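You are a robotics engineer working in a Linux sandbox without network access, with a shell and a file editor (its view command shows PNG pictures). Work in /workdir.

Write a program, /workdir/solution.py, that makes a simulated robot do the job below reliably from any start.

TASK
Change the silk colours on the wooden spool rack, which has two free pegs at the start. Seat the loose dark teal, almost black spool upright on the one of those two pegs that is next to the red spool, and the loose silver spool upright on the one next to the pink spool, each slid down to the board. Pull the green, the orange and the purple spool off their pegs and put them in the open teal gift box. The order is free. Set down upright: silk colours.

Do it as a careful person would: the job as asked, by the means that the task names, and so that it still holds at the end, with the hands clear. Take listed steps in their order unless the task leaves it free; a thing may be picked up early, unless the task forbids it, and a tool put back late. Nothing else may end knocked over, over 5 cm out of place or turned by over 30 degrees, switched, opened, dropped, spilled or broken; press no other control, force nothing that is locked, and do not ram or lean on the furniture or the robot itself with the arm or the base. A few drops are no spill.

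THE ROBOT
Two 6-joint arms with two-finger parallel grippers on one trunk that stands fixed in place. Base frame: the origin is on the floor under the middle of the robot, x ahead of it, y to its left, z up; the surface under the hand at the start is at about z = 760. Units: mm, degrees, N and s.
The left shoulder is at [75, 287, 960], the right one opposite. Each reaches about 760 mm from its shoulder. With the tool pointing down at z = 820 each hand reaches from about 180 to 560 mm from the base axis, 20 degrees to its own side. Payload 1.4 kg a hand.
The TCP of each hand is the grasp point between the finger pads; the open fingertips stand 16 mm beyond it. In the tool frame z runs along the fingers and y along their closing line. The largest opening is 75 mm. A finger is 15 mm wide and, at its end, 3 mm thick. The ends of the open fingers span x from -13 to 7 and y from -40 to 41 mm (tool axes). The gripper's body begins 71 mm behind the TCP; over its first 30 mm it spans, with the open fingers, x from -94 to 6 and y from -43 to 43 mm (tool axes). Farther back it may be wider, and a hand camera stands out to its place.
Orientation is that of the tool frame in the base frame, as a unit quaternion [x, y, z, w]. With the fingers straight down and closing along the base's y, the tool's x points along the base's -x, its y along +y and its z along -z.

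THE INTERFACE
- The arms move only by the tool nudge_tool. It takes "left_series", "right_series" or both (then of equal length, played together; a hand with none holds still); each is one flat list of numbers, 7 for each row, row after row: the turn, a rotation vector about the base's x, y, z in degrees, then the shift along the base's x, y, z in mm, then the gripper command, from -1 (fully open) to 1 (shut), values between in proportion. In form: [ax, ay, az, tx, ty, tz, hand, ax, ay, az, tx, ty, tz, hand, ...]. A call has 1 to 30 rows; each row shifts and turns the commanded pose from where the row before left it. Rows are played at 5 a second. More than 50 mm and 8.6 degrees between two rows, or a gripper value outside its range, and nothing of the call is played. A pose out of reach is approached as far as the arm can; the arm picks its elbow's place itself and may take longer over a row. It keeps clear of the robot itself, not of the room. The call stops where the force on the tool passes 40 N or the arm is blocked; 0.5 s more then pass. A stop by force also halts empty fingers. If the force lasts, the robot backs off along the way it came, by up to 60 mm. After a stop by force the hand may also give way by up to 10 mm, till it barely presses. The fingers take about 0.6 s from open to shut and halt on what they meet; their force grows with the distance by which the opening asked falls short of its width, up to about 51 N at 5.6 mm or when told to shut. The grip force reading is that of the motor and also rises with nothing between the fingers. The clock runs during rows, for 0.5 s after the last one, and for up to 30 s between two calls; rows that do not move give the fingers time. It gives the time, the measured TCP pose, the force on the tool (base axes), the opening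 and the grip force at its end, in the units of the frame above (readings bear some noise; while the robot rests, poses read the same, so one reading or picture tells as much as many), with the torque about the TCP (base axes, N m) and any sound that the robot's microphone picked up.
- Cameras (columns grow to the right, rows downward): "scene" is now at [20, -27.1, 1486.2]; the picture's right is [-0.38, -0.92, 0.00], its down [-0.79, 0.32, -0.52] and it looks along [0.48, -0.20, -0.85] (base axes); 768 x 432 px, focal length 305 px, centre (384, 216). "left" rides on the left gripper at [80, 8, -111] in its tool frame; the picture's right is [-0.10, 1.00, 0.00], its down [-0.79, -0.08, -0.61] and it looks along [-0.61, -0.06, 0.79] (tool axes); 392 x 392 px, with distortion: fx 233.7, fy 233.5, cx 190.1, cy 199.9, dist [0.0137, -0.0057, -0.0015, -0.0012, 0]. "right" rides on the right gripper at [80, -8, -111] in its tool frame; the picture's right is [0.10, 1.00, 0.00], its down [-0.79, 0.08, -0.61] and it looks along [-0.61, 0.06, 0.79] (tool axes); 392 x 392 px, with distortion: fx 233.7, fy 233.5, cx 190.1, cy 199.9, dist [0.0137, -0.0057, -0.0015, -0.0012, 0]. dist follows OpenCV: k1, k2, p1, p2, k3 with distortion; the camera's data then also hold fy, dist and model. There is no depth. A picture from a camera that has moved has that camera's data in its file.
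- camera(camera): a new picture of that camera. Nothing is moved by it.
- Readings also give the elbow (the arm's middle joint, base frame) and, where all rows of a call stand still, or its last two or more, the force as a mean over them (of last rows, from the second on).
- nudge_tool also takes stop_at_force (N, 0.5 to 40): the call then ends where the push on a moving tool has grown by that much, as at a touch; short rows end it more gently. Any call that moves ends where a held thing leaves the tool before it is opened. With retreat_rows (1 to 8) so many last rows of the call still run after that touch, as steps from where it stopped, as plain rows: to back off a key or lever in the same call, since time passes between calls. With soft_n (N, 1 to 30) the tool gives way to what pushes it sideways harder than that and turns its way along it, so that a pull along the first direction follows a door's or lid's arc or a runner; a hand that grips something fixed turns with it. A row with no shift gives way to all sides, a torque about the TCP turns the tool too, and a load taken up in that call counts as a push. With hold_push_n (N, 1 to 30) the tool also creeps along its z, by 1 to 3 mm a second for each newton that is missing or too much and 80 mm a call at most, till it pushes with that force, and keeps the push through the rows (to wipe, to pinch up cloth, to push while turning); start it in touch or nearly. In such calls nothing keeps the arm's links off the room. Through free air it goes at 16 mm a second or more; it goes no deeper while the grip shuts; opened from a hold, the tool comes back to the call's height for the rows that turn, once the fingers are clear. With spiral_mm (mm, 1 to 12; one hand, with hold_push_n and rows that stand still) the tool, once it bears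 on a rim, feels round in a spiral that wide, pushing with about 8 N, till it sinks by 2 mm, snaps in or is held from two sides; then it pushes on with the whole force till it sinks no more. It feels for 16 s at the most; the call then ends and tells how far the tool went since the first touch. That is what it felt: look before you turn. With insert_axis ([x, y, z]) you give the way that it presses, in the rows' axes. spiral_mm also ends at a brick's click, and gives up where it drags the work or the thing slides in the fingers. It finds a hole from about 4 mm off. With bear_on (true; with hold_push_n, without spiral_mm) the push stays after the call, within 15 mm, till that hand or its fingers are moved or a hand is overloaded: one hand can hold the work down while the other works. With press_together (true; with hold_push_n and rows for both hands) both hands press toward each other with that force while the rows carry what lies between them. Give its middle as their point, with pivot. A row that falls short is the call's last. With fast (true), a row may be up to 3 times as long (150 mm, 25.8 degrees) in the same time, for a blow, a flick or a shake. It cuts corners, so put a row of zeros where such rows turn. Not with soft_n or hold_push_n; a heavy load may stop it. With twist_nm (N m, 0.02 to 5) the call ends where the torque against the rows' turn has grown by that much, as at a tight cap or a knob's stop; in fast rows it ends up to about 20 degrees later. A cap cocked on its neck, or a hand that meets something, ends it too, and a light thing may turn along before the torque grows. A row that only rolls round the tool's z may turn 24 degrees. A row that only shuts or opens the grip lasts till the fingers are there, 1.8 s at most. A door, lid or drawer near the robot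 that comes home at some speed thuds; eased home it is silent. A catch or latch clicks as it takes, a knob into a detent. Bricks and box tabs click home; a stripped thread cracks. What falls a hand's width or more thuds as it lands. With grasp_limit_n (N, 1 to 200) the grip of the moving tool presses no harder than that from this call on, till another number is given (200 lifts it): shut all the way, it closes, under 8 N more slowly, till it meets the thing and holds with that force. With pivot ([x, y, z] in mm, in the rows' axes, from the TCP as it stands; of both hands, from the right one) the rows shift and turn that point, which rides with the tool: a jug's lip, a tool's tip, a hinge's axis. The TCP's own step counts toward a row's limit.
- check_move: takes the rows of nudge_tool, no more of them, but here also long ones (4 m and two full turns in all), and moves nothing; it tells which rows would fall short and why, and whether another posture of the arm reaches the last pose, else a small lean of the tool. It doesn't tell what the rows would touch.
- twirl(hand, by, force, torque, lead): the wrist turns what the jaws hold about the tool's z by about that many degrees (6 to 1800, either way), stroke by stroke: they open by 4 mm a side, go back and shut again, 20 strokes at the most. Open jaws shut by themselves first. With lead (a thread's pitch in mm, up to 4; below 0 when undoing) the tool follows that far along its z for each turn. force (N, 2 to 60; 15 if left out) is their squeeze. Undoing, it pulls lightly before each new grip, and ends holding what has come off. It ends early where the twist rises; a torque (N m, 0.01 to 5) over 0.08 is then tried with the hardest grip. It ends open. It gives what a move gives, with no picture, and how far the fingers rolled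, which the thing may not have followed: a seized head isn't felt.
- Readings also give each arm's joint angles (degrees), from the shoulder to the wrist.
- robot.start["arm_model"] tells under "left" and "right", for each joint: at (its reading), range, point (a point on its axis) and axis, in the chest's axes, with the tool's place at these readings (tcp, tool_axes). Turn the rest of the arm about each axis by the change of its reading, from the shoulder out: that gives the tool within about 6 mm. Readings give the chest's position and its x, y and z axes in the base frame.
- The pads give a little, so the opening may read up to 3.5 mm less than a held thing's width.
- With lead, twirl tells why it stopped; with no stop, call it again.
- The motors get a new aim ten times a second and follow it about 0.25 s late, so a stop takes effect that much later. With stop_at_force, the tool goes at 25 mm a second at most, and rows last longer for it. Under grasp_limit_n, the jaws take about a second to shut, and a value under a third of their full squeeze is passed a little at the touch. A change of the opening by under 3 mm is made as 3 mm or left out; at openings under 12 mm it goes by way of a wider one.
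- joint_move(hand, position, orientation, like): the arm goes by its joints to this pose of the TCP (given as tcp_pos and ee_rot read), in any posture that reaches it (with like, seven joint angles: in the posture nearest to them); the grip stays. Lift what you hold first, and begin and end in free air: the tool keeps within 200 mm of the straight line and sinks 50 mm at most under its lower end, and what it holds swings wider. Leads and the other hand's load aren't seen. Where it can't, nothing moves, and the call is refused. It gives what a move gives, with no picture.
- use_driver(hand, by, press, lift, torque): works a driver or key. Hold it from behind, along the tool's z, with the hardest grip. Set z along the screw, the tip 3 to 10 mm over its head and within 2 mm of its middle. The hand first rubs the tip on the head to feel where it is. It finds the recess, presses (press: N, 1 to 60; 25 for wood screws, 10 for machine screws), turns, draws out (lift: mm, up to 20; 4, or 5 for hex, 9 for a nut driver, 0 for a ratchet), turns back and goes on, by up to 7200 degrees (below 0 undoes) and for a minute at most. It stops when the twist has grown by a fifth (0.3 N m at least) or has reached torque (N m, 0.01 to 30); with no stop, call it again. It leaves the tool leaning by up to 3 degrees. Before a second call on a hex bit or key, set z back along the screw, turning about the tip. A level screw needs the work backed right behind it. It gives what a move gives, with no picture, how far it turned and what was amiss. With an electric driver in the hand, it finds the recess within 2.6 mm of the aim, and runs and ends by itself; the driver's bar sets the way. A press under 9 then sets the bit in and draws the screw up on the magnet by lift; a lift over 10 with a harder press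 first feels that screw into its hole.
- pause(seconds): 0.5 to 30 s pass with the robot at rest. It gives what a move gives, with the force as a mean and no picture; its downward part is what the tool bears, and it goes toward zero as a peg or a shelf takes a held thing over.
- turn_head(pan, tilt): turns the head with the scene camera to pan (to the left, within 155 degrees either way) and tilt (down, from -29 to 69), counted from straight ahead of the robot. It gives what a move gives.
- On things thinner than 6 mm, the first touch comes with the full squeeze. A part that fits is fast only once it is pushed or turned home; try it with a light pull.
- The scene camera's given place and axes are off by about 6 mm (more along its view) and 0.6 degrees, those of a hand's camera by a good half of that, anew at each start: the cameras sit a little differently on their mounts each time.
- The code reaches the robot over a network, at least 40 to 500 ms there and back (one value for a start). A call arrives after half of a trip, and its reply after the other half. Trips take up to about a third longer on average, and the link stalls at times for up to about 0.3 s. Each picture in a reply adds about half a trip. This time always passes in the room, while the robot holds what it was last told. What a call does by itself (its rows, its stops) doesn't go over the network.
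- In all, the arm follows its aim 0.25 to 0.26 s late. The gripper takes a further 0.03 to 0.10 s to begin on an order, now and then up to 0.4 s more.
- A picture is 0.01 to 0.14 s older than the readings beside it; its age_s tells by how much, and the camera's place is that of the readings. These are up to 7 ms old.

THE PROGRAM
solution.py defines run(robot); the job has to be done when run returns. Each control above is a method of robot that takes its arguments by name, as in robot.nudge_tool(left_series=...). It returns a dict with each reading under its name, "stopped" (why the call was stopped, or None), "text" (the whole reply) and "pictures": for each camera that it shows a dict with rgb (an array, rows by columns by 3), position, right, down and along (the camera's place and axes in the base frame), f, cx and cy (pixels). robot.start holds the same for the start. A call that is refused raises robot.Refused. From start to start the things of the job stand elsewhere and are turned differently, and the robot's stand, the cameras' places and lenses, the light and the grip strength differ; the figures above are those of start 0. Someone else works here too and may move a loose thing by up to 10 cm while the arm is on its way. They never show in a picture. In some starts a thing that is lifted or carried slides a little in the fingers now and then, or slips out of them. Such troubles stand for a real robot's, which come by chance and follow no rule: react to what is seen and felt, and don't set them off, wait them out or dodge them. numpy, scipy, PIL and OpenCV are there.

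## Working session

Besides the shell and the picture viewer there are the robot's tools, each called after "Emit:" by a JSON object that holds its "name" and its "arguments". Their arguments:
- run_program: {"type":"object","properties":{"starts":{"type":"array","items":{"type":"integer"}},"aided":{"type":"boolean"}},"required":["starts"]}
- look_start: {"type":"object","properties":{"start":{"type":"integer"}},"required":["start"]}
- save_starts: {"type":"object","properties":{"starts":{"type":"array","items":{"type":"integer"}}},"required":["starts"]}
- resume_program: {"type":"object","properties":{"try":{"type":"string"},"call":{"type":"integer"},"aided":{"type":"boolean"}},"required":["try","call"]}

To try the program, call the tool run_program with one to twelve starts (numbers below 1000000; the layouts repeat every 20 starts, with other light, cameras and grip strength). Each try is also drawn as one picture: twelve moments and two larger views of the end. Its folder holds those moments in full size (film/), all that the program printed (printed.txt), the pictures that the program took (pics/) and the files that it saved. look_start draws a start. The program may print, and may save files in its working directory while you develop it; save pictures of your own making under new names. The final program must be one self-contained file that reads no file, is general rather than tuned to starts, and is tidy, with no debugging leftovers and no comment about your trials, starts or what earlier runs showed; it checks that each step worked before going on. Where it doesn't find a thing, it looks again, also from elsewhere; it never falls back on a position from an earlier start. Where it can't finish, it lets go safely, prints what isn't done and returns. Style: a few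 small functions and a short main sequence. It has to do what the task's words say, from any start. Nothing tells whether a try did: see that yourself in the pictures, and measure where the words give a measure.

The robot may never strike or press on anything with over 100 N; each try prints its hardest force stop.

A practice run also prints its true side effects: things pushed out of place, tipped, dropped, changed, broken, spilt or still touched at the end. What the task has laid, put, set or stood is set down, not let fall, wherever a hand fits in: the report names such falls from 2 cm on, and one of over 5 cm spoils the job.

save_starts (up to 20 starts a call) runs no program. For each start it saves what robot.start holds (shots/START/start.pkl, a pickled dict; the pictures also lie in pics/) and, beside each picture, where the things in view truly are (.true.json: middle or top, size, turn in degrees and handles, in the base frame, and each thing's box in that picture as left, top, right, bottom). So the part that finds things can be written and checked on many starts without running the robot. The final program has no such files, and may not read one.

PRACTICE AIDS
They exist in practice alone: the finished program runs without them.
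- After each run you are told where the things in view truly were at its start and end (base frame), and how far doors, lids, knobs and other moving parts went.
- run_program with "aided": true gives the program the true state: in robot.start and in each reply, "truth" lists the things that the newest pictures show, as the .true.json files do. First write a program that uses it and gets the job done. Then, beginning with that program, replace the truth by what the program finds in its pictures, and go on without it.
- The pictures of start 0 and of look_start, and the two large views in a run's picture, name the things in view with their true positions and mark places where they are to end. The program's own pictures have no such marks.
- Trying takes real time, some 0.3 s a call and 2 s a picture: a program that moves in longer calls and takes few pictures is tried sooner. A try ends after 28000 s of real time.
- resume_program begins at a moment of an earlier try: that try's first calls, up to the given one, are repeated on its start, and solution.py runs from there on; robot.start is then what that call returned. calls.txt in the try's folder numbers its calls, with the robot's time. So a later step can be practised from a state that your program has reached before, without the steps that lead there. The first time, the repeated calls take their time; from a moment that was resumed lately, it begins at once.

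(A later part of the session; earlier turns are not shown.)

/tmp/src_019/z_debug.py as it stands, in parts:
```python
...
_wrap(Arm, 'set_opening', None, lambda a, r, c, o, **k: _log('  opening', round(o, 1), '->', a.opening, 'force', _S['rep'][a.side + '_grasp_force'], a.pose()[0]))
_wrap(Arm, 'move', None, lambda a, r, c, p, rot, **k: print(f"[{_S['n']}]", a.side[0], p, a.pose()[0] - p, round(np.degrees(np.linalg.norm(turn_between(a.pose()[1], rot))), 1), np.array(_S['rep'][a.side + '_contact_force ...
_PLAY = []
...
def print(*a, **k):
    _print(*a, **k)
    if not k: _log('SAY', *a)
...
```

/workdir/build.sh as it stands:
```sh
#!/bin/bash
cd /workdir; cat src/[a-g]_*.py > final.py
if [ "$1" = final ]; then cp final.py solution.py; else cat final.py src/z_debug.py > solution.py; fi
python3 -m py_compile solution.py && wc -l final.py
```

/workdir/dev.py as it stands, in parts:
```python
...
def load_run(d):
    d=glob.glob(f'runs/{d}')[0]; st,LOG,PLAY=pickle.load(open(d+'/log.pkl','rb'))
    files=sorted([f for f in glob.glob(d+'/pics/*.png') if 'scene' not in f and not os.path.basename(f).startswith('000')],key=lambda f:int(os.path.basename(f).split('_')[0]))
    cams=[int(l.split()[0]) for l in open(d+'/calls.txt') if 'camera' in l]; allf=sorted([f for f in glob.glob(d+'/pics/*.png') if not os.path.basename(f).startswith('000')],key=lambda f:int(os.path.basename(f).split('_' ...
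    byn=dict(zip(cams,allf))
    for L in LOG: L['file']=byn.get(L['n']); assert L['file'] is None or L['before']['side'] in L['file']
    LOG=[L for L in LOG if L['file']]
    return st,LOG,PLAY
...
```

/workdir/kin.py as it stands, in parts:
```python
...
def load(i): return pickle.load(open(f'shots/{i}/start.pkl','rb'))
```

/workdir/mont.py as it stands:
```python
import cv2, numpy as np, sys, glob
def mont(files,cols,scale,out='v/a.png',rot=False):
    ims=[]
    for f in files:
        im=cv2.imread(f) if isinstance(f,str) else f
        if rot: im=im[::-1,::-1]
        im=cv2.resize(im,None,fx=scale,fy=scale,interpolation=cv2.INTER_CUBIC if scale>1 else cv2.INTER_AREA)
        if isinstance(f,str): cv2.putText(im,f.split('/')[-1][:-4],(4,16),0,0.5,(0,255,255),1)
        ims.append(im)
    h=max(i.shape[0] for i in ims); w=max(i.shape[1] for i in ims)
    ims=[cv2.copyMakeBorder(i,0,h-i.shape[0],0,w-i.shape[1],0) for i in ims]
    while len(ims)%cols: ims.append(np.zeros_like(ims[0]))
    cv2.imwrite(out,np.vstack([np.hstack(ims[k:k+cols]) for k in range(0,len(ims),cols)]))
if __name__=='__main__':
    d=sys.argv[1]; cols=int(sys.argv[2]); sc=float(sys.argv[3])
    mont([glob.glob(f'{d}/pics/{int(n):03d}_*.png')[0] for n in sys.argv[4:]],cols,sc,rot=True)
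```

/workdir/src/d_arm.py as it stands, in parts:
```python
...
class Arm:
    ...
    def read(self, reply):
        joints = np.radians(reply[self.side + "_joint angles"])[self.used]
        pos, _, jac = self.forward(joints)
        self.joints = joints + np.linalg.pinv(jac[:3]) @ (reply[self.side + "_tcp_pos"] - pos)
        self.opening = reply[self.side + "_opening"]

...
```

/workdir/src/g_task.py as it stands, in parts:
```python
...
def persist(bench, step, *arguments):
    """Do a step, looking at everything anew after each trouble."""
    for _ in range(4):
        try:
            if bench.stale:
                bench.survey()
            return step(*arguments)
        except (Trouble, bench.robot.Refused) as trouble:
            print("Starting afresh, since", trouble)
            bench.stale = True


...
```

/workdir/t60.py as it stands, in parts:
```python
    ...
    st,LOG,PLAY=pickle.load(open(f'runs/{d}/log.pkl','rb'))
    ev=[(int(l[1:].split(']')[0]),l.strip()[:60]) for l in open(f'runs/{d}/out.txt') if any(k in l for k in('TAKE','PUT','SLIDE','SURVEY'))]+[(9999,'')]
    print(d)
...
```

Emit:
{"name": "run_program", "arguments": {"starts": [112,130,119,127,123,122,129,120,124,115,116,114], "aided": true}}

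```text
start 112: the program ran to its end; ended at 22 s after 6 calls; force stops 0; side effects: none; picture: runs/022_start112/film.png
truly, at the start (base frame, mm): spare silk spool middle [532.0, 64.0, 788.0], turned 7.0 degrees; second front peg top [600.0, -49.0, 774.0], turned -135.0 degrees; spare silk spool middle [419.0, -112.0, 788.0], turned 149.0 degrees; fourth front peg top [532.0, -117.0, 774.0], turned -135.0 degrees; silk thread spool middle [611.0, -127.0, 802.0], turned -119.0 degrees; gift box middle [742.0, 27.0, 796.0], turned -40.0 degrees; silk thread spool middle [679.0, -59.0, 802.0], turned 147.0 degrees; silk thread spool middle [641.0, -93.0, 802.0], turned -166.0 degrees; silk thread spool middle [464.0, -183.0, 802.0], turned 100.0 degrees; silk thread spool middle [498.0, -153.0, 802.0], turned 53.0 degrees; silk thread spool middle [508.0, -228.0, 802.0], turned 22.0 degrees; silk thread spool middle [541.0, -196.0, 802.0], turned -25.0 degrees; silk thread spool middle [576.0, -159.0, 802.0], turned -72.0 degrees; silk thread spool middle [568.0, -83.0, 802.0], turned -41.0 degrees; glue cap middle [543.0, -262.0, 779.0], turned 49.0 degrees; spool rack middle [571.0, -122.0, 791.0], turned -135.0 degrees
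truly, at the end (base frame, mm): spare silk spool middle [532.0, 64.0, 788.0], turned 7.0 degrees; second front peg top [600.0, -49.0, 774.0], turned -135.0 degrees; spare silk spool middle [419.0, -112.0, 788.0], turned 149.0 degrees; fourth front peg top [532.0, -117.0, 774.0], turned -135.0 degrees; silk thread spool middle [611.0, -127.0, 802.0], turned -119.0 degrees; gift box middle [742.0, 27.0, 796.0], turned -40.0 degrees; silk thread spool middle [679.0, -59.0, 802.0], turned 147.0 degrees; silk thread spool middle [568.0, -83.0, 802.0], turned -41.0 degrees; silk thread spool middle [498.0, -153.0, 802.0], turned 53.0 degrees; silk thread spool middle [635.0, -16.0, 802.0], turned -135.0 degrees; silk thread spool middle [464.0, -183.0, 802.0], turned 100.0 degrees; spool rack middle [571.0, -122.0, 791.0], turned -135.0 degrees; silk thread spool middle [576.0, -159.0, 802.0], turned -72.0 degrees; silk thread spool middle [541.0, -196.0, 802.0], turned -25.0 degrees; silk thread spool middle [508.0, -228.0, 802.0], turned 22.0 degrees; oval stone middle [327.0, -529.0, 765.0], turned -128.0 degrees
CRASH      ~~~~~^^^^^^^^^^^^^^^^^^^^^
TypeError: <lambda>() takes 5 positional arguments but 6 were given

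start 130: the program ran to its end; ended at 22 s after 6 calls; force stops 0; side effects: none; picture: runs/022_start130/film.png
truly, at the start (base frame, mm): spare silk spool middle [552.0, 38.0, 788.0], turned 14.0 degrees; second front peg top [564.0, -84.0, 774.0], turned -135.0 degrees; spare silk spool middle [412.0, -106.0, 788.0], turned 64.0 degrees; fourth front peg top [497.0, -152.0, 774.0], turned -135.0 degrees; silk thread spool middle [575.0, -162.0, 802.0], turned -119.0 degrees; gift box middle [716.0, 52.0, 796.0], turned 134.0 degrees; silk thread spool middle [644.0, -94.0, 802.0], turned 147.0 degrees; silk thread spool middle [606.0, -129.0, 802.0], turned -166.0 degrees; silk thread spool middle [428.0, -218.0, 802.0], turned 100.0 degrees; silk thread spool middle [462.0, -189.0, 802.0], turned 53.0 degrees; silk thread spool middle [473.0, -264.0, 802.0], turned 22.0 degrees; silk thread spool middle [505.0, -231.0, 802.0], turned -25.0 degrees; silk thread spool middle [533.0, -118.0, 802.0], turned -41.0 degrees; silk thread spool middle [541.0, -194.0, 802.0], turned -72.0 degrees; spool rack middle [535.0, -157.0, 791.0], turned -135.0 degrees; silk thread spool middle [600.0, -52.0, 802.0], turned -135.0 degrees
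truly, at the end (base frame, mm): spare silk spool middle [552.0, 38.0, 788.0], turned 14.0 degrees; second front peg top [564.0, -84.0, 774.0], turned -135.0 degrees; spare silk spool middle [412.0, -106.0, 788.0], turned 64.0 degrees; fourth front peg top [497.0, -152.0, 774.0], turned -135.0 degrees; silk thread spool middle [575.0, -162.0, 802.0], turned -119.0 degrees; gift box middle [716.0, 52.0, 796.0], turned 134.0 degrees; silk thread spool middle [644.0, -94.0, 802.0], turned 147.0 degrees; silk thread spool middle [606.0, -129.0, 802.0], turned -166.0 degrees; silk thread spool middle [533.0, -118.0, 802.0], turned -41.0 degrees; silk thread spool middle [462.0, -189.0, 802.0], turned 53.0 degrees; silk thread spool middle [600.0, -52.0, 802.0], turned -135.0 degrees; silk thread spool middle [428.0, -218.0, 802.0], turned 100.0 degrees; silk thread spool middle [541.0, -194.0, 802.0], turned -72.0 degrees; spool rack middle [535.0, -157.0, 791.0], turned -135.0 degrees; silk thread spool middle [505.0, -231.0, 802.0], turned -25.0 degrees; silk thread spool middle [473.0, -264.0, 802.0], turned 22.0 degrees
CRASH      ~~~~~^^^^^^^^^^^^^^^^^^^^^
TypeError: <lambda>() takes 5 positional arguments but 6 were given

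start 119: the program ran to its end; ended at 24 s after 6 calls; force stops 0; side effects: none; picture: runs/022_start119/film.png
truly, at the start (base frame, mm): spare silk spool middle [465.0, -23.0, 788.0], turned 91.0 degrees; second front peg top [529.0, -49.0, 774.0], turned -135.0 degrees; spare silk spool middle [365.0, -28.0, 788.0], turned 149.0 degrees; fourth front peg top [461.0, -117.0, 774.0], turned -135.0 degrees; silk thread spool middle [540.0, -127.0, 802.0], turned -119.0 degrees; gift box middle [718.0, 91.0, 796.0], turned -110.0 degrees; silk thread spool middle [609.0, -59.0, 802.0], turned 147.0 degrees; silk thread spool middle [571.0, -93.0, 802.0], turned -166.0 degrees; silk thread spool middle [393.0, -183.0, 802.0], turned 100.0 degrees; silk thread spool middle [427.0, -153.0, 802.0], turned 53.0 degrees; silk thread spool middle [437.0, -228.0, 802.0], turned 22.0 degrees; silk thread spool middle [470.0, -196.0, 802.0], turned -25.0 degrees; silk thread spool middle [506.0, -159.0, 802.0], turned -72.0 degrees; silk thread spool middle [498.0, -83.0, 802.0], turned -41.0 degrees; glue cap middle [473.0, -262.0, 779.0], turned 49.0 degrees; spool rack middle [500.0, -122.0, 791.0], turned -135.0 degrees
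truly, at the end (base frame, mm): spare silk spool middle [465.0, -23.0, 788.0], turned 91.0 degrees; second front peg top [529.0, -49.0, 774.0], turned -135.0 degrees; spare silk spool middle [365.0, -28.0, 788.0], turned 149.0 degrees; fourth front peg top [461.0, -117.0, 774.0], turned -135.0 degrees; silk thread spool middle [540.0, -127.0, 802.0], turned -119.0 degrees; gift box middle [718.0, 91.0, 796.0], turned -110.0 degrees; silk thread spool middle [609.0, -59.0, 802.0], turned 147.0 degrees; silk thread spool middle [571.0, -93.0, 802.0], turned -166.0 degrees; silk thread spool middle [498.0, -83.0, 802.0], turned -41.0 degrees; silk thread spool middle [427.0, -153.0, 802.0], turned 53.0 degrees; silk thread spool middle [506.0, -159.0, 802.0], turned -72.0 degrees; silk thread spool middle [393.0, -183.0, 802.0], turned 100.0 degrees; silk thread spool middle [564.0, -16.0, 802.0], turned -135.0 degrees; spool rack middle [500.0, -122.0, 791.0], turned -135.0 degrees; silk thread spool middle [470.0, -196.0, 802.0], turned -25.0 degrees; silk thread spool middle [437.0, -228.0, 802.0], turned 22.0 degrees
CRASH      ~~~~~^^^^^^^^^^^^^^^^^^^^^
TypeError: <lambda>() takes 5 positional arguments but 6 were given

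start 127: the program ran to its end; ended at 24 s after 6 calls; force stops 0; side effects: none; picture: runs/022_start127/film.png
truly, at the start (base frame, mm): spare silk spool middle [497.0, 57.0, 788.0], turned -129.0 degrees; second front peg top [564.0, -84.0, 774.0], turned -135.0 degrees; spare silk spool middle [438.0, -110.0, 788.0], turned -18.0 degrees; fourth front peg top [497.0, -152.0, 774.0], turned -135.0 degrees; silk thread spool middle [575.0, -162.0, 802.0], turned -119.0 degrees; gift box middle [681.0, 93.0, 796.0], turned 162.0 degrees; silk thread spool middle [644.0, -94.0, 802.0], turned 147.0 degrees; silk thread spool middle [606.0, -129.0, 802.0], turned -166.0 degrees; silk thread spool middle [428.0, -218.0, 802.0], turned 100.0 degrees; silk thread spool middle [462.0, -189.0, 802.0], turned 53.0 degrees; silk thread spool middle [505.0, -231.0, 802.0], turned -25.0 degrees; silk thread spool middle [533.0, -119.0, 802.0], turned -41.0 degrees; silk thread spool middle [541.0, -195.0, 802.0], turned -72.0 degrees; spool rack middle [535.0, -157.0, 791.0], turned -135.0 degrees; silk thread spool middle [600.0, -52.0, 802.0], turned -135.0 degrees
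truly, at the end (base frame, mm): spare silk spool middle [497.0, 57.0, 788.0], turned -129.0 degrees; second front peg top [564.0, -84.0, 774.0], turned -135.0 degrees; spare silk spool middle [438.0, -110.0, 788.0], turned -18.0 degrees; fourth front peg top [497.0, -152.0, 774.0], turned -135.0 degrees; gift box middle [681.0, 93.0, 796.0], turned 162.0 degrees; silk thread spool middle [644.0, -94.0, 802.0], turned 147.0 degrees; silk thread spool middle [533.0, -119.0, 802.0], turned -41.0 degrees; silk thread spool middle [462.0, -189.0, 802.0], turned 53.0 degrees; silk thread spool middle [428.0, -218.0, 802.0], turned 100.0 degrees; silk thread spool middle [541.0, -195.0, 802.0], turned -72.0 degrees; silk thread spool middle [600.0, -52.0, 802.0], turned -135.0 degrees; spool rack middle [535.0, -157.0, 791.0], turned -135.0 degrees; silk thread spool middle [505.0, -231.0, 802.0], turned -25.0 degrees; silk thread spool middle [472.0, -264.0, 802.0], turned 22.0 degrees; oval stone middle [292.0, -564.0, 765.0], turned -128.0 degrees; oval stone middle [312.0, -565.0, 765.0], turned -56.0 degrees
CRASH      ~~~~~^^^^^^^^^^^^^^^^^^^^^
TypeError: <lambda>() takes 5 positional arguments but 6 were given

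start 123: the program ran to its end; ended at 23 s after 6 calls; force stops 0; side effects: none; picture: runs/022_start123/film.png
truly, at the start (base frame, mm): spare silk spool middle [570.0, 117.0, 788.0], turned 120.0 degrees; second front peg top [564.0, -14.0, 774.0], turned -135.0 degrees; spare silk spool middle [453.0, -35.0, 788.0], turned -134.0 degrees; fourth front peg top [497.0, -81.0, 774.0], turned -135.0 degrees; silk thread spool middle [575.0, -92.0, 802.0], turned -119.0 degrees; gift box middle [707.0, 83.0, 796.0], turned -125.0 degrees; silk thread spool middle [644.0, -24.0, 802.0], turned 147.0 degrees; silk thread spool middle [606.0, -58.0, 802.0], turned -166.0 degrees; silk thread spool middle [428.0, -147.0, 802.0], turned 100.0 degrees; silk thread spool middle [462.0, -118.0, 802.0], turned 53.0 degrees; silk thread spool middle [472.0, -193.0, 802.0], turned 22.0 degrees; silk thread spool middle [505.0, -161.0, 802.0], turned -25.0 degrees; silk thread spool middle [533.0, -48.0, 802.0], turned -41.0 degrees; silk thread spool middle [541.0, -124.0, 802.0], turned -72.0 degrees; spool rack middle [535.0, -86.0, 791.0], turned -135.0 degrees; silk thread spool middle [600.0, 19.0, 802.0], turned -135.0 degrees
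truly, at the end (base frame, mm): spare silk spool middle [570.0, 117.0, 788.0], turned 120.0 degrees; second front peg top [564.0, -14.0, 774.0], turned -135.0 degrees; spare silk spool middle [453.0, -35.0, 788.0], turned -134.0 degrees; fourth front peg top [497.0, -81.0, 774.0], turned -135.0 degrees; silk thread spool middle [575.0, -92.0, 802.0], turned -119.0 degrees; gift box middle [707.0, 83.0, 796.0], turned -125.0 degrees; silk thread spool middle [644.0, -24.0, 802.0], turned 147.0 degrees; silk thread spool middle [606.0, -58.0, 802.0], turned -166.0 degrees; silk thread spool middle [533.0, -48.0, 802.0], turned -41.0 degrees; silk thread spool middle [462.0, -118.0, 802.0], turned 53.0 degrees; silk thread spool middle [428.0, -147.0, 802.0], turned 100.0 degrees; silk thread spool middle [541.0, -124.0, 802.0], turned -72.0 degrees; spool rack middle [535.0, -86.0, 791.0], turned -135.0 degrees; silk thread spool middle [505.0, -161.0, 802.0], turned -25.0 degrees; silk thread spool middle [600.0, 19.0, 802.0], turned -135.0 degrees; silk thread spool middle [472.0, -193.0, 802.0], turned 22.0 degrees
truly, parts that move: glue stick slides from 0 (shut) to 55 (open) mm: 0 at the start, 0 to 0 on the way, 0 at the end
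CRASH      ~~~~~^^^^^^^^^^^^^^^^^^^^^
TypeError: <lambda>() takes 5 positional arguments but 6 were given

start 122: the program ran to its end; ended at 22 s after 6 calls; force stops 0; side effects: none; picture: runs/022_start122/film.png
truly, at the start (base frame, mm): spare silk spool middle [454.0, 44.0, 788.0], turned 43.0 degrees; second front peg top [494.0, -84.0, 774.0], turned -135.0 degrees; spare silk spool middle [371.0, -97.0, 788.0], turned -128.0 degrees; fourth front peg top [426.0, -152.0, 774.0], turned -135.0 degrees; silk thread spool middle [505.0, -162.0, 802.0], turned -119.0 degrees; gift box middle [682.0, 104.0, 796.0], turned -84.0 degrees; silk thread spool middle [573.0, -94.0, 802.0], turned 147.0 degrees; silk thread spool middle [535.0, -129.0, 802.0], turned -166.0 degrees; silk thread spool middle [358.0, -218.0, 802.0], turned 100.0 degrees; silk thread spool middle [392.0, -189.0, 802.0], turned 53.0 degrees; silk thread spool middle [402.0, -264.0, 802.0], turned 22.0 degrees; silk thread spool middle [435.0, -231.0, 802.0], turned -25.0 degrees; silk thread spool middle [462.0, -118.0, 802.0], turned -41.0 degrees; silk thread spool middle [470.0, -194.0, 802.0], turned -72.0 degrees; spool rack middle [465.0, -157.0, 791.0], turned -135.0 degrees; glue cap middle [437.0, -297.0, 779.0], turned 49.0 degrees
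truly, at the end (base frame, mm): spare silk spool middle [454.0, 44.0, 788.0], turned 43.0 degrees; second front peg top [494.0, -84.0, 774.0], turned -135.0 degrees; spare silk spool middle [371.0, -97.0, 788.0], turned -128.0 degrees; fourth front peg top [426.0, -152.0, 774.0], turned -135.0 degrees; gift box middle [682.0, 104.0, 796.0], turned -84.0 degrees; silk thread spool middle [462.0, -118.0, 802.0], turned -41.0 degrees; silk thread spool middle [392.0, -189.0, 802.0], turned 53.0 degrees; silk thread spool middle [529.0, -52.0, 802.0], turned -135.0 degrees; silk thread spool middle [470.0, -194.0, 802.0], turned -72.0 degrees; silk thread spool middle [358.0, -218.0, 802.0], turned 100.0 degrees; spool rack middle [465.0, -157.0, 791.0], turned -135.0 degrees; silk thread spool middle [435.0, -231.0, 802.0], turned -25.0 degrees; silk thread spool middle [402.0, -264.0, 802.0], turned 22.0 degrees; round stone middle [277.0, -531.0, 765.0], turned -10.0 degrees; oval stone middle [221.0, -564.0, 765.0], turned -128.0 degrees; round stone middle [272.0, -545.0, 765.0], turned -59.0 degrees
CRASH      ~~~~~^^^^^^^^^^^^^^^^^^^^^
TypeError: <lambda>() takes 5 positional arguments but 6 were given

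start 129: the program ran to its end; ended at 22 s after 6 calls; force stops 0; side effects: none; picture: runs/022_start129/film.png
truly, at the start (base frame, mm): spare silk spool middle [579.0, 18.0, 788.0], turned 140.0 degrees; second front peg top [600.0, -49.0, 774.0], turned -135.0 degrees; spare silk spool middle [458.0, -60.0, 788.0], turned 7.0 degrees; fourth front peg top [532.0, -117.0, 774.0], turned -135.0 degrees; silk thread spool middle [611.0, -127.0, 802.0], turned -119.0 degrees; gift box middle [655.0, 144.0, 796.0], turned -63.0 degrees; silk thread spool middle [679.0, -59.0, 802.0], turned 147.0 degrees; silk thread spool middle [641.0, -93.0, 802.0], turned -166.0 degrees; silk thread spool middle [464.0, -183.0, 802.0], turned 100.0 degrees; silk thread spool middle [498.0, -153.0, 802.0], turned 53.0 degrees; silk thread spool middle [508.0, -228.0, 802.0], turned 22.0 degrees; silk thread spool middle [541.0, -196.0, 802.0], turned -25.0 degrees; glue cap middle [543.0, -262.0, 779.0], turned 49.0 degrees; silk thread spool middle [576.0, -159.0, 802.0], turned -72.0 degrees; silk thread spool middle [568.0, -83.0, 802.0], turned -41.0 degrees; spool rack middle [571.0, -122.0, 791.0], turned -135.0 degrees
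truly, at the end (base frame, mm): spare silk spool middle [579.0, 18.0, 788.0], turned 140.0 degrees; second front peg top [600.0, -49.0, 774.0], turned -135.0 degrees; spare silk spool middle [458.0, -60.0, 788.0], turned 7.0 degrees; fourth front peg top [532.0, -117.0, 774.0], turned -135.0 degrees; silk thread spool middle [611.0, -127.0, 802.0], turned -119.0 degrees; gift box middle [655.0, 144.0, 796.0], turned -63.0 degrees; silk thread spool middle [679.0, -59.0, 802.0], turned 147.0 degrees; silk thread spool middle [568.0, -83.0, 802.0], turned -41.0 degrees; silk thread spool middle [498.0, -153.0, 802.0], turned 53.0 degrees; silk thread spool middle [635.0, -16.0, 802.0], turned -135.0 degrees; silk thread spool middle [464.0, -183.0, 802.0], turned 100.0 degrees; silk thread spool middle [576.0, -159.0, 802.0], turned -72.0 degrees; spool rack middle [571.0, -122.0, 791.0], turned -135.0 degrees; silk thread spool middle [541.0, -196.0, 802.0], turned -25.0 degrees; silk thread spool middle [508.0, -228.0, 802.0], turned 22.0 degrees; oval stone middle [327.0, -529.0, 765.0], turned -128.0 degrees
CRASH      ~~~~~^^^^^^^^^^^^^^^^^^^^^
TypeError: <lambda>() takes 5 positional arguments but 6 were given

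start 120: the program ran to its end; ended at 23 s after 6 calls; force stops 0; side effects: none; picture: runs/022_start120/film.png
truly, at the start (base frame, mm): spare silk spool middle [424.0, -12.0, 788.0], turned -22.0 degrees; second front peg top [494.0, -84.0, 774.0], turned -135.0 degrees; spare silk spool middle [330.0, -61.0, 788.0], turned 162.0 degrees; fourth front peg top [426.0, -152.0, 774.0], turned -135.0 degrees; silk thread spool middle [505.0, -162.0, 802.0], turned -119.0 degrees; gift box middle [623.0, 47.0, 796.0], turned -36.0 degrees; silk thread spool middle [573.0, -94.0, 802.0], turned 147.0 degrees; silk thread spool middle [535.0, -129.0, 802.0], turned -166.0 degrees; silk thread spool middle [358.0, -218.0, 802.0], turned 100.0 degrees; silk thread spool middle [392.0, -189.0, 802.0], turned 53.0 degrees; silk thread spool middle [402.0, -264.0, 802.0], turned 22.0 degrees; silk thread spool middle [435.0, -231.0, 802.0], turned -25.0 degrees; silk thread spool middle [470.0, -194.0, 802.0], turned -72.0 degrees; glue cap middle [437.0, -297.0, 779.0], turned 49.0 degrees; silk thread spool middle [462.0, -118.0, 802.0], turned -41.0 degrees; spool rack middle [465.0, -157.0, 791.0], turned -135.0 degrees
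truly, at the end (base frame, mm): spare silk spool middle [424.0, -12.0, 788.0], turned -22.0 degrees; second front peg top [494.0, -84.0, 774.0], turned -135.0 degrees; spare silk spool middle [330.0, -61.0, 788.0], turned 162.0 degrees; fourth front peg top [426.0, -152.0, 774.0], turned -135.0 degrees; gift box middle [623.0, 47.0, 796.0], turned -36.0 degrees; silk thread spool middle [573.0, -94.0, 802.0], turned 147.0 degrees; silk thread spool middle [535.0, -129.0, 802.0], turned -166.0 degrees; silk thread spool middle [462.0, -118.0, 802.0], turned -41.0 degrees; silk thread spool middle [392.0, -189.0, 802.0], turned 53.0 degrees; silk thread spool middle [529.0, -52.0, 802.0], turned -135.0 degrees; silk thread spool middle [470.0, -194.0, 802.0], turned -72.0 degrees; spool rack middle [465.0, -157.0, 791.0], turned -135.0 degrees; silk thread spool middle [358.0, -218.0, 802.0], turned 100.0 degrees; silk thread spool middle [435.0, -231.0, 802.0], turned -25.0 degrees; silk thread spool middle [402.0, -264.0, 802.0], turned 22.0 degrees; round stone middle [277.0, -531.0, 765.0], turned -10.0 degrees
CRASH      ~~~~~^^^^^^^^^^^^^^^^^^^^^
TypeError: <lambda>() takes 5 positional arguments but 6 were given

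start 124: the program ran to its end; ended at 24 s after 6 calls; force stops 0; side effects: none; picture: runs/022_start124/film.png
truly, at the start (base frame, mm): spare silk spool middle [545.0, 54.0, 788.0], turned 69.0 degrees; second front peg top [564.0, -14.0, 774.0], turned -135.0 degrees; spare silk spool middle [407.0, -37.0, 788.0], turned -125.0 degrees; fourth front peg top [497.0, -81.0, 774.0], turned -135.0 degrees; silk thread spool middle [575.0, -92.0, 802.0], turned -119.0 degrees; gift box middle [643.0, 132.0, 796.0], turned 10.0 degrees; silk thread spool middle [644.0, -24.0, 802.0], turned 147.0 degrees; silk thread spool middle [606.0, -58.0, 802.0], turned -166.0 degrees; silk thread spool middle [428.0, -147.0, 802.0], turned 100.0 degrees; silk thread spool middle [462.0, -118.0, 802.0], turned 53.0 degrees; silk thread spool middle [472.0, -193.0, 802.0], turned 22.0 degrees; silk thread spool middle [505.0, -161.0, 802.0], turned -25.0 degrees; silk thread spool middle [541.0, -124.0, 802.0], turned -72.0 degrees; silk thread spool middle [533.0, -48.0, 802.0], turned -41.0 degrees; glue cap middle [508.0, -226.0, 779.0], turned 49.0 degrees; spool rack middle [535.0, -86.0, 791.0], turned -135.0 degrees
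truly, at the end (base frame, mm): spare silk spool middle [545.0, 54.0, 788.0], turned 69.0 degrees; second front peg top [564.0, -14.0, 774.0], turned -135.0 degrees; spare silk spool middle [407.0, -37.0, 788.0], turned -125.0 degrees; fourth front peg top [497.0, -81.0, 774.0], turned -135.0 degrees; silk thread spool middle [575.0, -92.0, 802.0], turned -119.0 degrees; gift box middle [643.0, 132.0, 796.0], turned 10.0 degrees; silk thread spool middle [644.0, -24.0, 802.0], turned 147.0 degrees; silk thread spool middle [533.0, -48.0, 802.0], turned -41.0 degrees; silk thread spool middle [462.0, -118.0, 802.0], turned 53.0 degrees; silk thread spool middle [600.0, 19.0, 802.0], turned -135.0 degrees; silk thread spool middle [541.0, -124.0, 802.0], turned -72.0 degrees; silk thread spool middle [428.0, -147.0, 802.0], turned 100.0 degrees; spool rack middle [535.0, -86.0, 791.0], turned -135.0 degrees; silk thread spool middle [505.0, -161.0, 802.0], turned -25.0 degrees; silk thread spool middle [472.0, -193.0, 802.0], turned 22.0 degrees; oval stone middle [292.0, -494.0, 765.0], turned -128.0 degrees
truly, parts that move: glue stick slides from 0 (shut) to 55 (open) mm: 0 at the start, 0 to 0 on the way, 0 at the end
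CRASH      ~~~~~^^^^^^^^^^^^^^^^^^^^^
TypeError: <lambda>() takes 5 positional arguments but 6 were given

start 115: the program ran to its end; ended at 23 s after 6 calls; force stops 0; side effects: none; picture: runs/022_start115/film.png
truly, at the start (base frame, mm): spare silk spool middle [444.0, 74.0, 788.0], turned 7.0 degrees; second front peg top [494.0, -14.0, 774.0], turned -135.0 degrees; spare silk spool middle [313.0, 12.0, 788.0], turned 37.0 degrees; fourth front peg top [426.0, -81.0, 774.0], turned -135.0 degrees; silk thread spool middle [505.0, -92.0, 802.0], turned -119.0 degrees; gift box middle [640.0, 127.0, 796.0], turned 39.0 degrees; silk thread spool middle [573.0, -24.0, 802.0], turned 147.0 degrees; silk thread spool middle [535.0, -58.0, 802.0], turned -166.0 degrees; silk thread spool middle [358.0, -147.0, 802.0], turned 100.0 degrees; silk thread spool middle [392.0, -118.0, 802.0], turned 53.0 degrees; silk thread spool middle [402.0, -193.0, 802.0], turned 22.0 degrees; silk thread spool middle [435.0, -161.0, 802.0], turned -25.0 degrees; silk thread spool middle [470.0, -124.0, 802.0], turned -72.0 degrees; silk thread spool middle [462.0, -48.0, 802.0], turned -41.0 degrees; spool rack middle [465.0, -86.0, 791.0], turned -135.0 degrees; silk thread spool middle [529.0, 19.0, 802.0], turned -135.0 degrees
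truly, at the end (base frame, mm): spare silk spool middle [444.0, 74.0, 788.0], turned 7.0 degrees; second front peg top [494.0, -14.0, 774.0], turned -135.0 degrees; spare silk spool middle [313.0, 12.0, 788.0], turned 37.0 degrees; fourth front peg top [426.0, -81.0, 774.0], turned -135.0 degrees; silk thread spool middle [505.0, -92.0, 802.0], turned -119.0 degrees; gift box middle [640.0, 127.0, 796.0], turned 39.0 degrees; silk thread spool middle [573.0, -24.0, 802.0], turned 147.0 degrees; silk thread spool middle [462.0, -48.0, 802.0], turned -41.0 degrees; silk thread spool middle [392.0, -118.0, 802.0], turned 53.0 degrees; silk thread spool middle [529.0, 19.0, 802.0], turned -135.0 degrees; silk thread spool middle [470.0, -124.0, 802.0], turned -72.0 degrees; spool rack middle [465.0, -86.0, 791.0], turned -135.0 degrees; silk thread spool middle [358.0, -147.0, 802.0], turned 100.0 degrees; silk thread spool middle [435.0, -161.0, 802.0], turned -25.0 degrees; silk thread spool middle [402.0, -193.0, 802.0], turned 22.0 degrees; oval stone middle [221.0, -494.0, 765.0], turned -128.0 degrees
truly, parts that move: glue gun trigger turns from 0 (shut) to 22 (open) degrees: -0 at the start, -0 to -0 on the way, -0 at the end
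CRASH      ~~~~~^^^^^^^^^^^^^^^^^^^^^
TypeError: <lambda>() takes 5 positional arguments but 6 were given

start 116: the program ran to its end; ended at 25 s after 6 calls; force stops 0; side effects: none; picture: runs/022_start116/film.png
truly, at the start (base frame, mm): spare silk spool middle [515.0, 46.0, 788.0], turned 63.0 degrees; second front peg top [529.0, -49.0, 774.0], turned -135.0 degrees; spare silk spool middle [355.0, -58.0, 788.0], turned -60.0 degrees; fourth front peg top [461.0, -117.0, 774.0], turned -135.0 degrees; silk thread spool middle [540.0, -127.0, 802.0], turned -119.0 degrees; gift box middle [639.0, 141.0, 796.0], turned 9.0 degrees; silk thread spool middle [609.0, -59.0, 802.0], turned 147.0 degrees; silk thread spool middle [571.0, -93.0, 802.0], turned -166.0 degrees; silk thread spool middle [393.0, -183.0, 802.0], turned 100.0 degrees; silk thread spool middle [427.0, -153.0, 802.0], turned 53.0 degrees; silk thread spool middle [470.0, -196.0, 802.0], turned -25.0 degrees; silk thread spool middle [498.0, -83.0, 802.0], turned -41.0 degrees; silk thread spool middle [506.0, -159.0, 802.0], turned -72.0 degrees; spool rack middle [500.0, -122.0, 791.0], turned -135.0 degrees; silk thread spool middle [564.0, -16.0, 802.0], turned -135.0 degrees; fabric glue bottle middle [520.0, -303.0, 779.0], turned 49.0 degrees
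truly, at the end (base frame, mm): spare silk spool middle [515.0, 46.0, 788.0], turned 63.0 degrees; second front peg top [529.0, -49.0, 774.0], turned -135.0 degrees; spare silk spool middle [355.0, -58.0, 788.0], turned -60.0 degrees; fourth front peg top [461.0, -117.0, 774.0], turned -135.0 degrees; silk thread spool middle [540.0, -127.0, 802.0], turned -119.0 degrees; gift box middle [639.0, 141.0, 796.0], turned 9.0 degrees; silk thread spool middle [609.0, -59.0, 802.0], turned 147.0 degrees; silk thread spool middle [498.0, -83.0, 802.0], turned -41.0 degrees; silk thread spool middle [427.0, -153.0, 802.0], turned 53.0 degrees; silk thread spool middle [393.0, -183.0, 802.0], turned 100.0 degrees; silk thread spool middle [506.0, -159.0, 802.0], turned -72.0 degrees; silk thread spool middle [470.0, -196.0, 802.0], turned -25.0 degrees; spool rack middle [500.0, -122.0, 791.0], turned -135.0 degrees; silk thread spool middle [564.0, -16.0, 802.0], turned -135.0 degrees; silk thread spool middle [437.0, -228.0, 802.0], turned 22.0 degrees; oval stone middle [257.0, -529.0, 765.0], turned -128.0 degrees
truly, parts that move: glue gun trigger turns from 0 (shut) to 22 (open) degrees: -0 at the start, -0 to -0 on the way, -0 at the end
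CRASH      ~~~~~^^^^^^^^^^^^^^^^^^^^^
TypeError: <lambda>() takes 5 positional arguments but 6 were given

start 114: the program ran to its end; ended at 21 s after 6 calls; force stops 0; side effects: none; picture: runs/022_start114/film.png
truly, at the start (base frame, mm): spare silk spool middle [443.0, 103.0, 788.0], turned -47.0 degrees; second front peg top [529.0, 22.0, 774.0], turned -135.0 degrees; spare silk spool middle [345.0, -23.0, 788.0], turned 71.0 degrees; fourth front peg top [461.0, -46.0, 774.0], turned -135.0 degrees; silk thread spool middle [540.0, -56.0, 802.0], turned -119.0 degrees; gift box middle [655.0, 163.0, 796.0], turned -97.0 degrees; silk thread spool middle [609.0, 12.0, 802.0], turned 147.0 degrees; silk thread spool middle [571.0, -23.0, 802.0], turned -166.0 degrees; silk thread spool middle [393.0, -112.0, 802.0], turned 100.0 degrees; silk thread spool middle [427.0, -83.0, 802.0], turned 53.0 degrees; silk thread spool middle [437.0, -158.0, 802.0], turned 22.0 degrees; silk thread spool middle [470.0, -125.0, 802.0], turned -25.0 degrees; silk thread spool middle [506.0, -88.0, 802.0], turned -72.0 degrees; silk thread spool middle [498.0, -12.0, 802.0], turned -41.0 degrees; spool rack middle [500.0, -51.0, 791.0], turned -135.0 degrees; fabric glue bottle middle [520.0, -232.0, 779.0], turned 49.0 degrees
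truly, at the end (base frame, mm): spare silk spool middle [443.0, 103.0, 788.0], turned -47.0 degrees; second front peg top [529.0, 22.0, 774.0], turned -135.0 degrees; spare silk spool middle [345.0, -23.0, 788.0], turned 71.0 degrees; fourth front peg top [461.0, -46.0, 774.0], turned -135.0 degrees; silk thread spool middle [540.0, -56.0, 802.0], turned -119.0 degrees; gift box middle [655.0, 163.0, 796.0], turned -97.0 degrees; silk thread spool middle [609.0, 12.0, 802.0], turned 147.0 degrees; silk thread spool middle [571.0, -23.0, 802.0], turned -166.0 degrees; silk thread spool middle [498.0, -12.0, 802.0], turned -41.0 degrees; silk thread spool middle [427.0, -83.0, 802.0], turned 53.0 degrees; silk thread spool middle [393.0, -112.0, 802.0], turned 100.0 degrees; silk thread spool middle [506.0, -88.0, 802.0], turned -72.0 degrees; spool rack middle [500.0, -51.0, 791.0], turned -135.0 degrees; silk thread spool middle [470.0, -125.0, 802.0], turned -25.0 degrees; silk thread spool middle [564.0, 54.0, 802.0], turned -135.0 degrees; silk thread spool middle [437.0, -158.0, 802.0], turned 22.0 degrees
CRASH      ~~~~~^^^^^^^^^^^^^^^^^^^^^
TypeError: <lambda>() takes 5 positional arguments but 6 were given
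```

```bash
cd /workdir && sed -i 's/lambda a, r, c, p, rot, \*\*k: print/lambda a, r, c, p, rot, *x, **k: print/' src/z_debug.py && ./build.sh && grep -c 'rot, \*x' solution.py; rm -rf runs/022_*
```

```text
1084 final.py
1
```

Emit:
{"name": "run_program", "arguments": {"starts": [112,119], "aided": true}}

```text
start 112: the program ran to its end; ended at 1014 s after 543 calls; force stops 0; side effects: none; picture: runs/023_start112/film.png
truly, at the start (base frame, mm): spare silk spool middle [532.0, 64.0, 788.0], turned 7.0 degrees; second front peg top [600.0, -49.0, 774.0], turned -135.0 degrees; spare silk spool middle [419.0, -112.0, 788.0], turned 149.0 degrees; fourth front peg top [532.0, -117.0, 774.0], turned -135.0 degrees; silk thread spool middle [611.0, -127.0, 802.0], turned -119.0 degrees; gift box middle [742.0, 27.0, 796.0], turned -40.0 degrees; silk thread spool middle [679.0, -59.0, 802.0], turned 147.0 degrees; silk thread spool middle [641.0, -93.0, 802.0], turned -166.0 degrees; silk thread spool middle [464.0, -183.0, 802.0], turned 100.0 degrees; silk thread spool middle [498.0, -153.0, 802.0], turned 53.0 degrees; silk thread spool middle [508.0, -228.0, 802.0], turned 22.0 degrees; silk thread spool middle [541.0, -196.0, 802.0], turned -25.0 degrees; silk thread spool middle [576.0, -159.0, 802.0], turned -72.0 degrees; silk thread spool middle [568.0, -83.0, 802.0], turned -41.0 degrees; glue cap middle [543.0, -262.0, 779.0], turned 49.0 degrees; spool rack middle [571.0, -122.0, 791.0], turned -135.0 degrees
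truly, at the end (base frame, mm): spare silk spool middle [600.0, -48.0, 802.0], turned -11.0 degrees; second front peg top [600.0, -49.0, 774.0], turned -135.0 degrees; spare silk spool middle [534.0, -116.0, 802.0], turned 161.0 degrees; fourth front peg top [532.0, -117.0, 774.0], turned -135.0 degrees; silk thread spool middle [766.0, 37.0, 791.0], turned -78.0 degrees; gift box middle [731.0, 33.0, 796.0], turned -39.0 degrees; silk thread spool middle [717.0, 36.0, 791.0], turned 92.0 degrees; silk thread spool middle [741.0, 4.0, 791.0], turned -131.0 degrees; oval stone middle [327.0, -529.0, 765.0], turned -128.0 degrees; oval stone middle [348.0, -530.0, 765.0], turned -56.0 degrees; oval stone middle [353.0, -547.0, 765.0], turned -125.0 degrees; round stone middle [371.0, -524.0, 765.0], turned 12.0 degrees; stone tray middle [361.0, -537.0, 767.0], turned -135.0 degrees; round stone middle [367.0, -548.0, 765.0], turned 25.0 degrees; steel dish middle [463.0, -619.0, 776.0], turned -135.0 degrees; glue gun switch middle [183.0, -778.0, 791.0], slid to 0.0 (shut 0.0, open 8.0)
truly, parts that move: glue gun switch slides from 0 (shut) to 8 (open) mm: 0 at the start, 0 to 0 on the way, 0 at the end
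All five spools are in their places.

start 119: the program ran to its end; ended at 768 s after 401 calls; force stops 0; side effects: none; picture: runs/023_start119/film.png
truly, at the start (base frame, mm): spare silk spool middle [465.0, -23.0, 788.0], turned 91.0 degrees; second front peg top [529.0, -49.0, 774.0], turned -135.0 degrees; spare silk spool middle [365.0, -28.0, 788.0], turned 149.0 degrees; fourth front peg top [461.0, -117.0, 774.0], turned -135.0 degrees; silk thread spool middle [540.0, -127.0, 802.0], turned -119.0 degrees; gift box middle [718.0, 91.0, 796.0], turned -110.0 degrees; silk thread spool middle [609.0, -59.0, 802.0], turned 147.0 degrees; silk thread spool middle [571.0, -93.0, 802.0], turned -166.0 degrees; silk thread spool middle [393.0, -183.0, 802.0], turned 100.0 degrees; silk thread spool middle [427.0, -153.0, 802.0], turned 53.0 degrees; silk thread spool middle [437.0, -228.0, 802.0], turned 22.0 degrees; silk thread spool middle [470.0, -196.0, 802.0], turned -25.0 degrees; silk thread spool middle [506.0, -159.0, 802.0], turned -72.0 degrees; silk thread spool middle [498.0, -83.0, 802.0], turned -41.0 degrees; glue cap middle [473.0, -262.0, 779.0], turned 49.0 degrees; spool rack middle [500.0, -122.0, 791.0], turned -135.0 degrees
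truly, at the end (base frame, mm): spare silk spool middle [530.0, -50.0, 802.0], turned 80.0 degrees; second front peg top [529.0, -49.0, 774.0], turned -135.0 degrees; spare silk spool middle [460.0, -116.0, 802.0], turned 132.0 degrees; fourth front peg top [461.0, -117.0, 774.0], turned -135.0 degrees; silk thread spool middle [736.0, 105.0, 791.0], turned -60.0 degrees; gift box middle [704.0, 92.0, 796.0], turned -110.0 degrees; silk thread spool middle [710.0, 87.0, 791.0], turned 162.0 degrees; silk thread spool middle [724.0, 61.0, 791.0], turned -180.0 degrees; oval stone middle [257.0, -529.0, 765.0], turned -128.0 degrees; oval stone middle [277.0, -530.0, 765.0], turned -56.0 degrees; round stone middle [312.0, -496.0, 765.0], turned -10.0 degrees; round stone middle [307.0, -509.0, 765.0], turned -59.0 degrees; round stone middle [300.0, -524.0, 765.0], turned 12.0 degrees; oval stone middle [282.0, -547.0, 765.0], turned -125.0 degrees; stone tray middle [290.0, -537.0, 767.0], turned -135.0 degrees; round stone middle [296.0, -548.0, 765.0], turned 25.0 degrees
All five spools are in their places.
```

```bash
cd /workdir && cat > sm.py <<'E'
# one line per run: min elbow, rooms, troubles, true finger clearance to boxed neighbours
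exec(open('dev.py').read())
import sys
for d in sorted(sum([glob.glob(f'runs/{a}') for a in sys.argv[1:]],[])):
    st,LOG,PLAY=pickle.load(open(d+'/log.pkl','rb')); out=open(d+'/out.txt').read().split('\n')
    e=np.degrees([min(p[5][2],p[4][:,2].min()) for p in PLAY]); k=e.argmin()
    rooms=[out[i-1].split()[-1] for i,l in enumerate(out) if 'PUT Box' in l]
    says=[l.split(']')[0][1:]+':'+l.split('SAY')[1].replace(' Starting afresh, since ','')[:60] for l in out if 'SAY' in l and 'All five' not in l]
    print(d[5:],int(d.split('start')[1])%20,'elbow',e[k].round(),'@',PLAY[k][0],'rooms',*rooms,'relay',sum('PUT Board' in l for l in out),'slide',sum('SLIDE' in l for l in out),says[:6])
E
python3 sm.py '023_*' '019_*'; cut -c1-200 /tmp/C.txt
```

```text
019_start100 0 elbow 35.0 @ 173 rooms 3.0 1.0 4.2 relay 0 slide 0 []
019_start103 3 elbow 41.0 @ 147 rooms 3.3 0.2 1.1 relay 0 slide 2 []
019_start104 4 elbow 33.0 @ 236 rooms 2.9 2.4 4.1 relay 0 slide 0 []
019_start107 7 elbow 23.0 @ 304 rooms 2.6 2.3 -0.5 4.4 relay 3 slide 2 ["259:a place is out of the left arm's reach"]
019_start109 9 elbow 29.0 @ 364 rooms 1.9 1.3 2.9 relay 3 slide 0 []
019_start110 10 elbow 29.0 @ 395 rooms 3.8 0.8 1.8 relay 2 slide 2 []
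019_start92 12 elbow 30.0 @ 164 rooms 3.9 3.7 4.8 relay 3 slide 1 ['165:the hand camera shows something else than expected', '542:the left arm stopped: stopped in row 4 (left hand): the forc', "542:a place is out of the left arm's reach", "542:a place is out of the left arm's reach", "542:a place is out of the left arm's reach", "542:a place is out of the left arm's reach"]
019_start93 13 elbow 40.0 @ 178 rooms 3.1 2.1 0.3 relay 0 slide 0 []
019_start95 15 elbow 29.0 @ 167 rooms 4.4 3.0 3.2 relay 0 slide 0 []
019_start96 16 elbow 25.0 @ 199 rooms 2.8 -0.2 0.7 relay 0 slide 0 []
019_start98 18 elbow 35.0 @ 166 rooms 3.9 2.6 2.0 relay 0 slide 0 []
019_start99 19 elbow 21.0 @ 196 rooms 2.9 0.8 3.6 relay 0 slide 2 []
023_start112 12 elbow 40.0 @ 339 rooms 1.6 2.5 8.1 relay 2 slide 2 []
023_start119 19 elbow 41.0 @ 202 rooms 3.3 0.9 1.1 relay 0 slide 2 []
1 pu:L37(5)>Box or:L37(5)>Box[14.1 9.7|6.9 23|53] gr:L41(10)>Box[8.1 15.4|6.9 6|46] | OK;  95
5 pu:L49(6)>Box or:L49(6)>Box[6.1 22.5|3.7 3|33] gr:R57(8)>Box[6.0 15.2|4.0 12|16] | OK;  82
6 pu:L49(5)>Box or:L49(6)>Box[6.5 12.9|6.5 23|38] gr:L53(10)>Box[4.2 12.0|2.8 6|27] | OK;  63
8 pu:L41(5)>Box or:L41(7)>Box[4.9 13.6|2.9 8|23] gr:L41(10)>Box[6.1 5.9|2.0 18|26] | OK;  52
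11 pu:L49(6)>Box or:L49(6)>Box[5.6 13.0|3.6 13|48] gr:R41(10)>Box[6.2 17.0|3.2 15|17] | OK;  86
13 pu:L45(4)>Box or:L49(6)>Box[5.9 19.9|3.8 8|51] gr:L53(10)>Box[1.7 0.9|-0.7 24|62] | OK;  61
16 pu:L53(5)>Box or:L53(7)>Box[7.7 17.8|5.9 13|14] gr:L49(3)>Box[6.8 8.0|3.4 24|36] | OK;  45
18 pu:L49(5)>Box or:L49(3)>Box[4.4 13.5|3.8 13|38] gr:L53(7)>Box[3.9 4.7|1.1 30|58] | OK;  50
3 SL[-84  36]r10.0t57 pu:L49(5)>Box or:R45(8)>Boa or:L41(10)>Box[6.3 14.7|4.4 13|23] gr:L53(7)>Boa gr:L33(10)>Box[6.7 12.6|5.1 15|17] SL[ 67 -29]r3.4t49 | OK;  117
```

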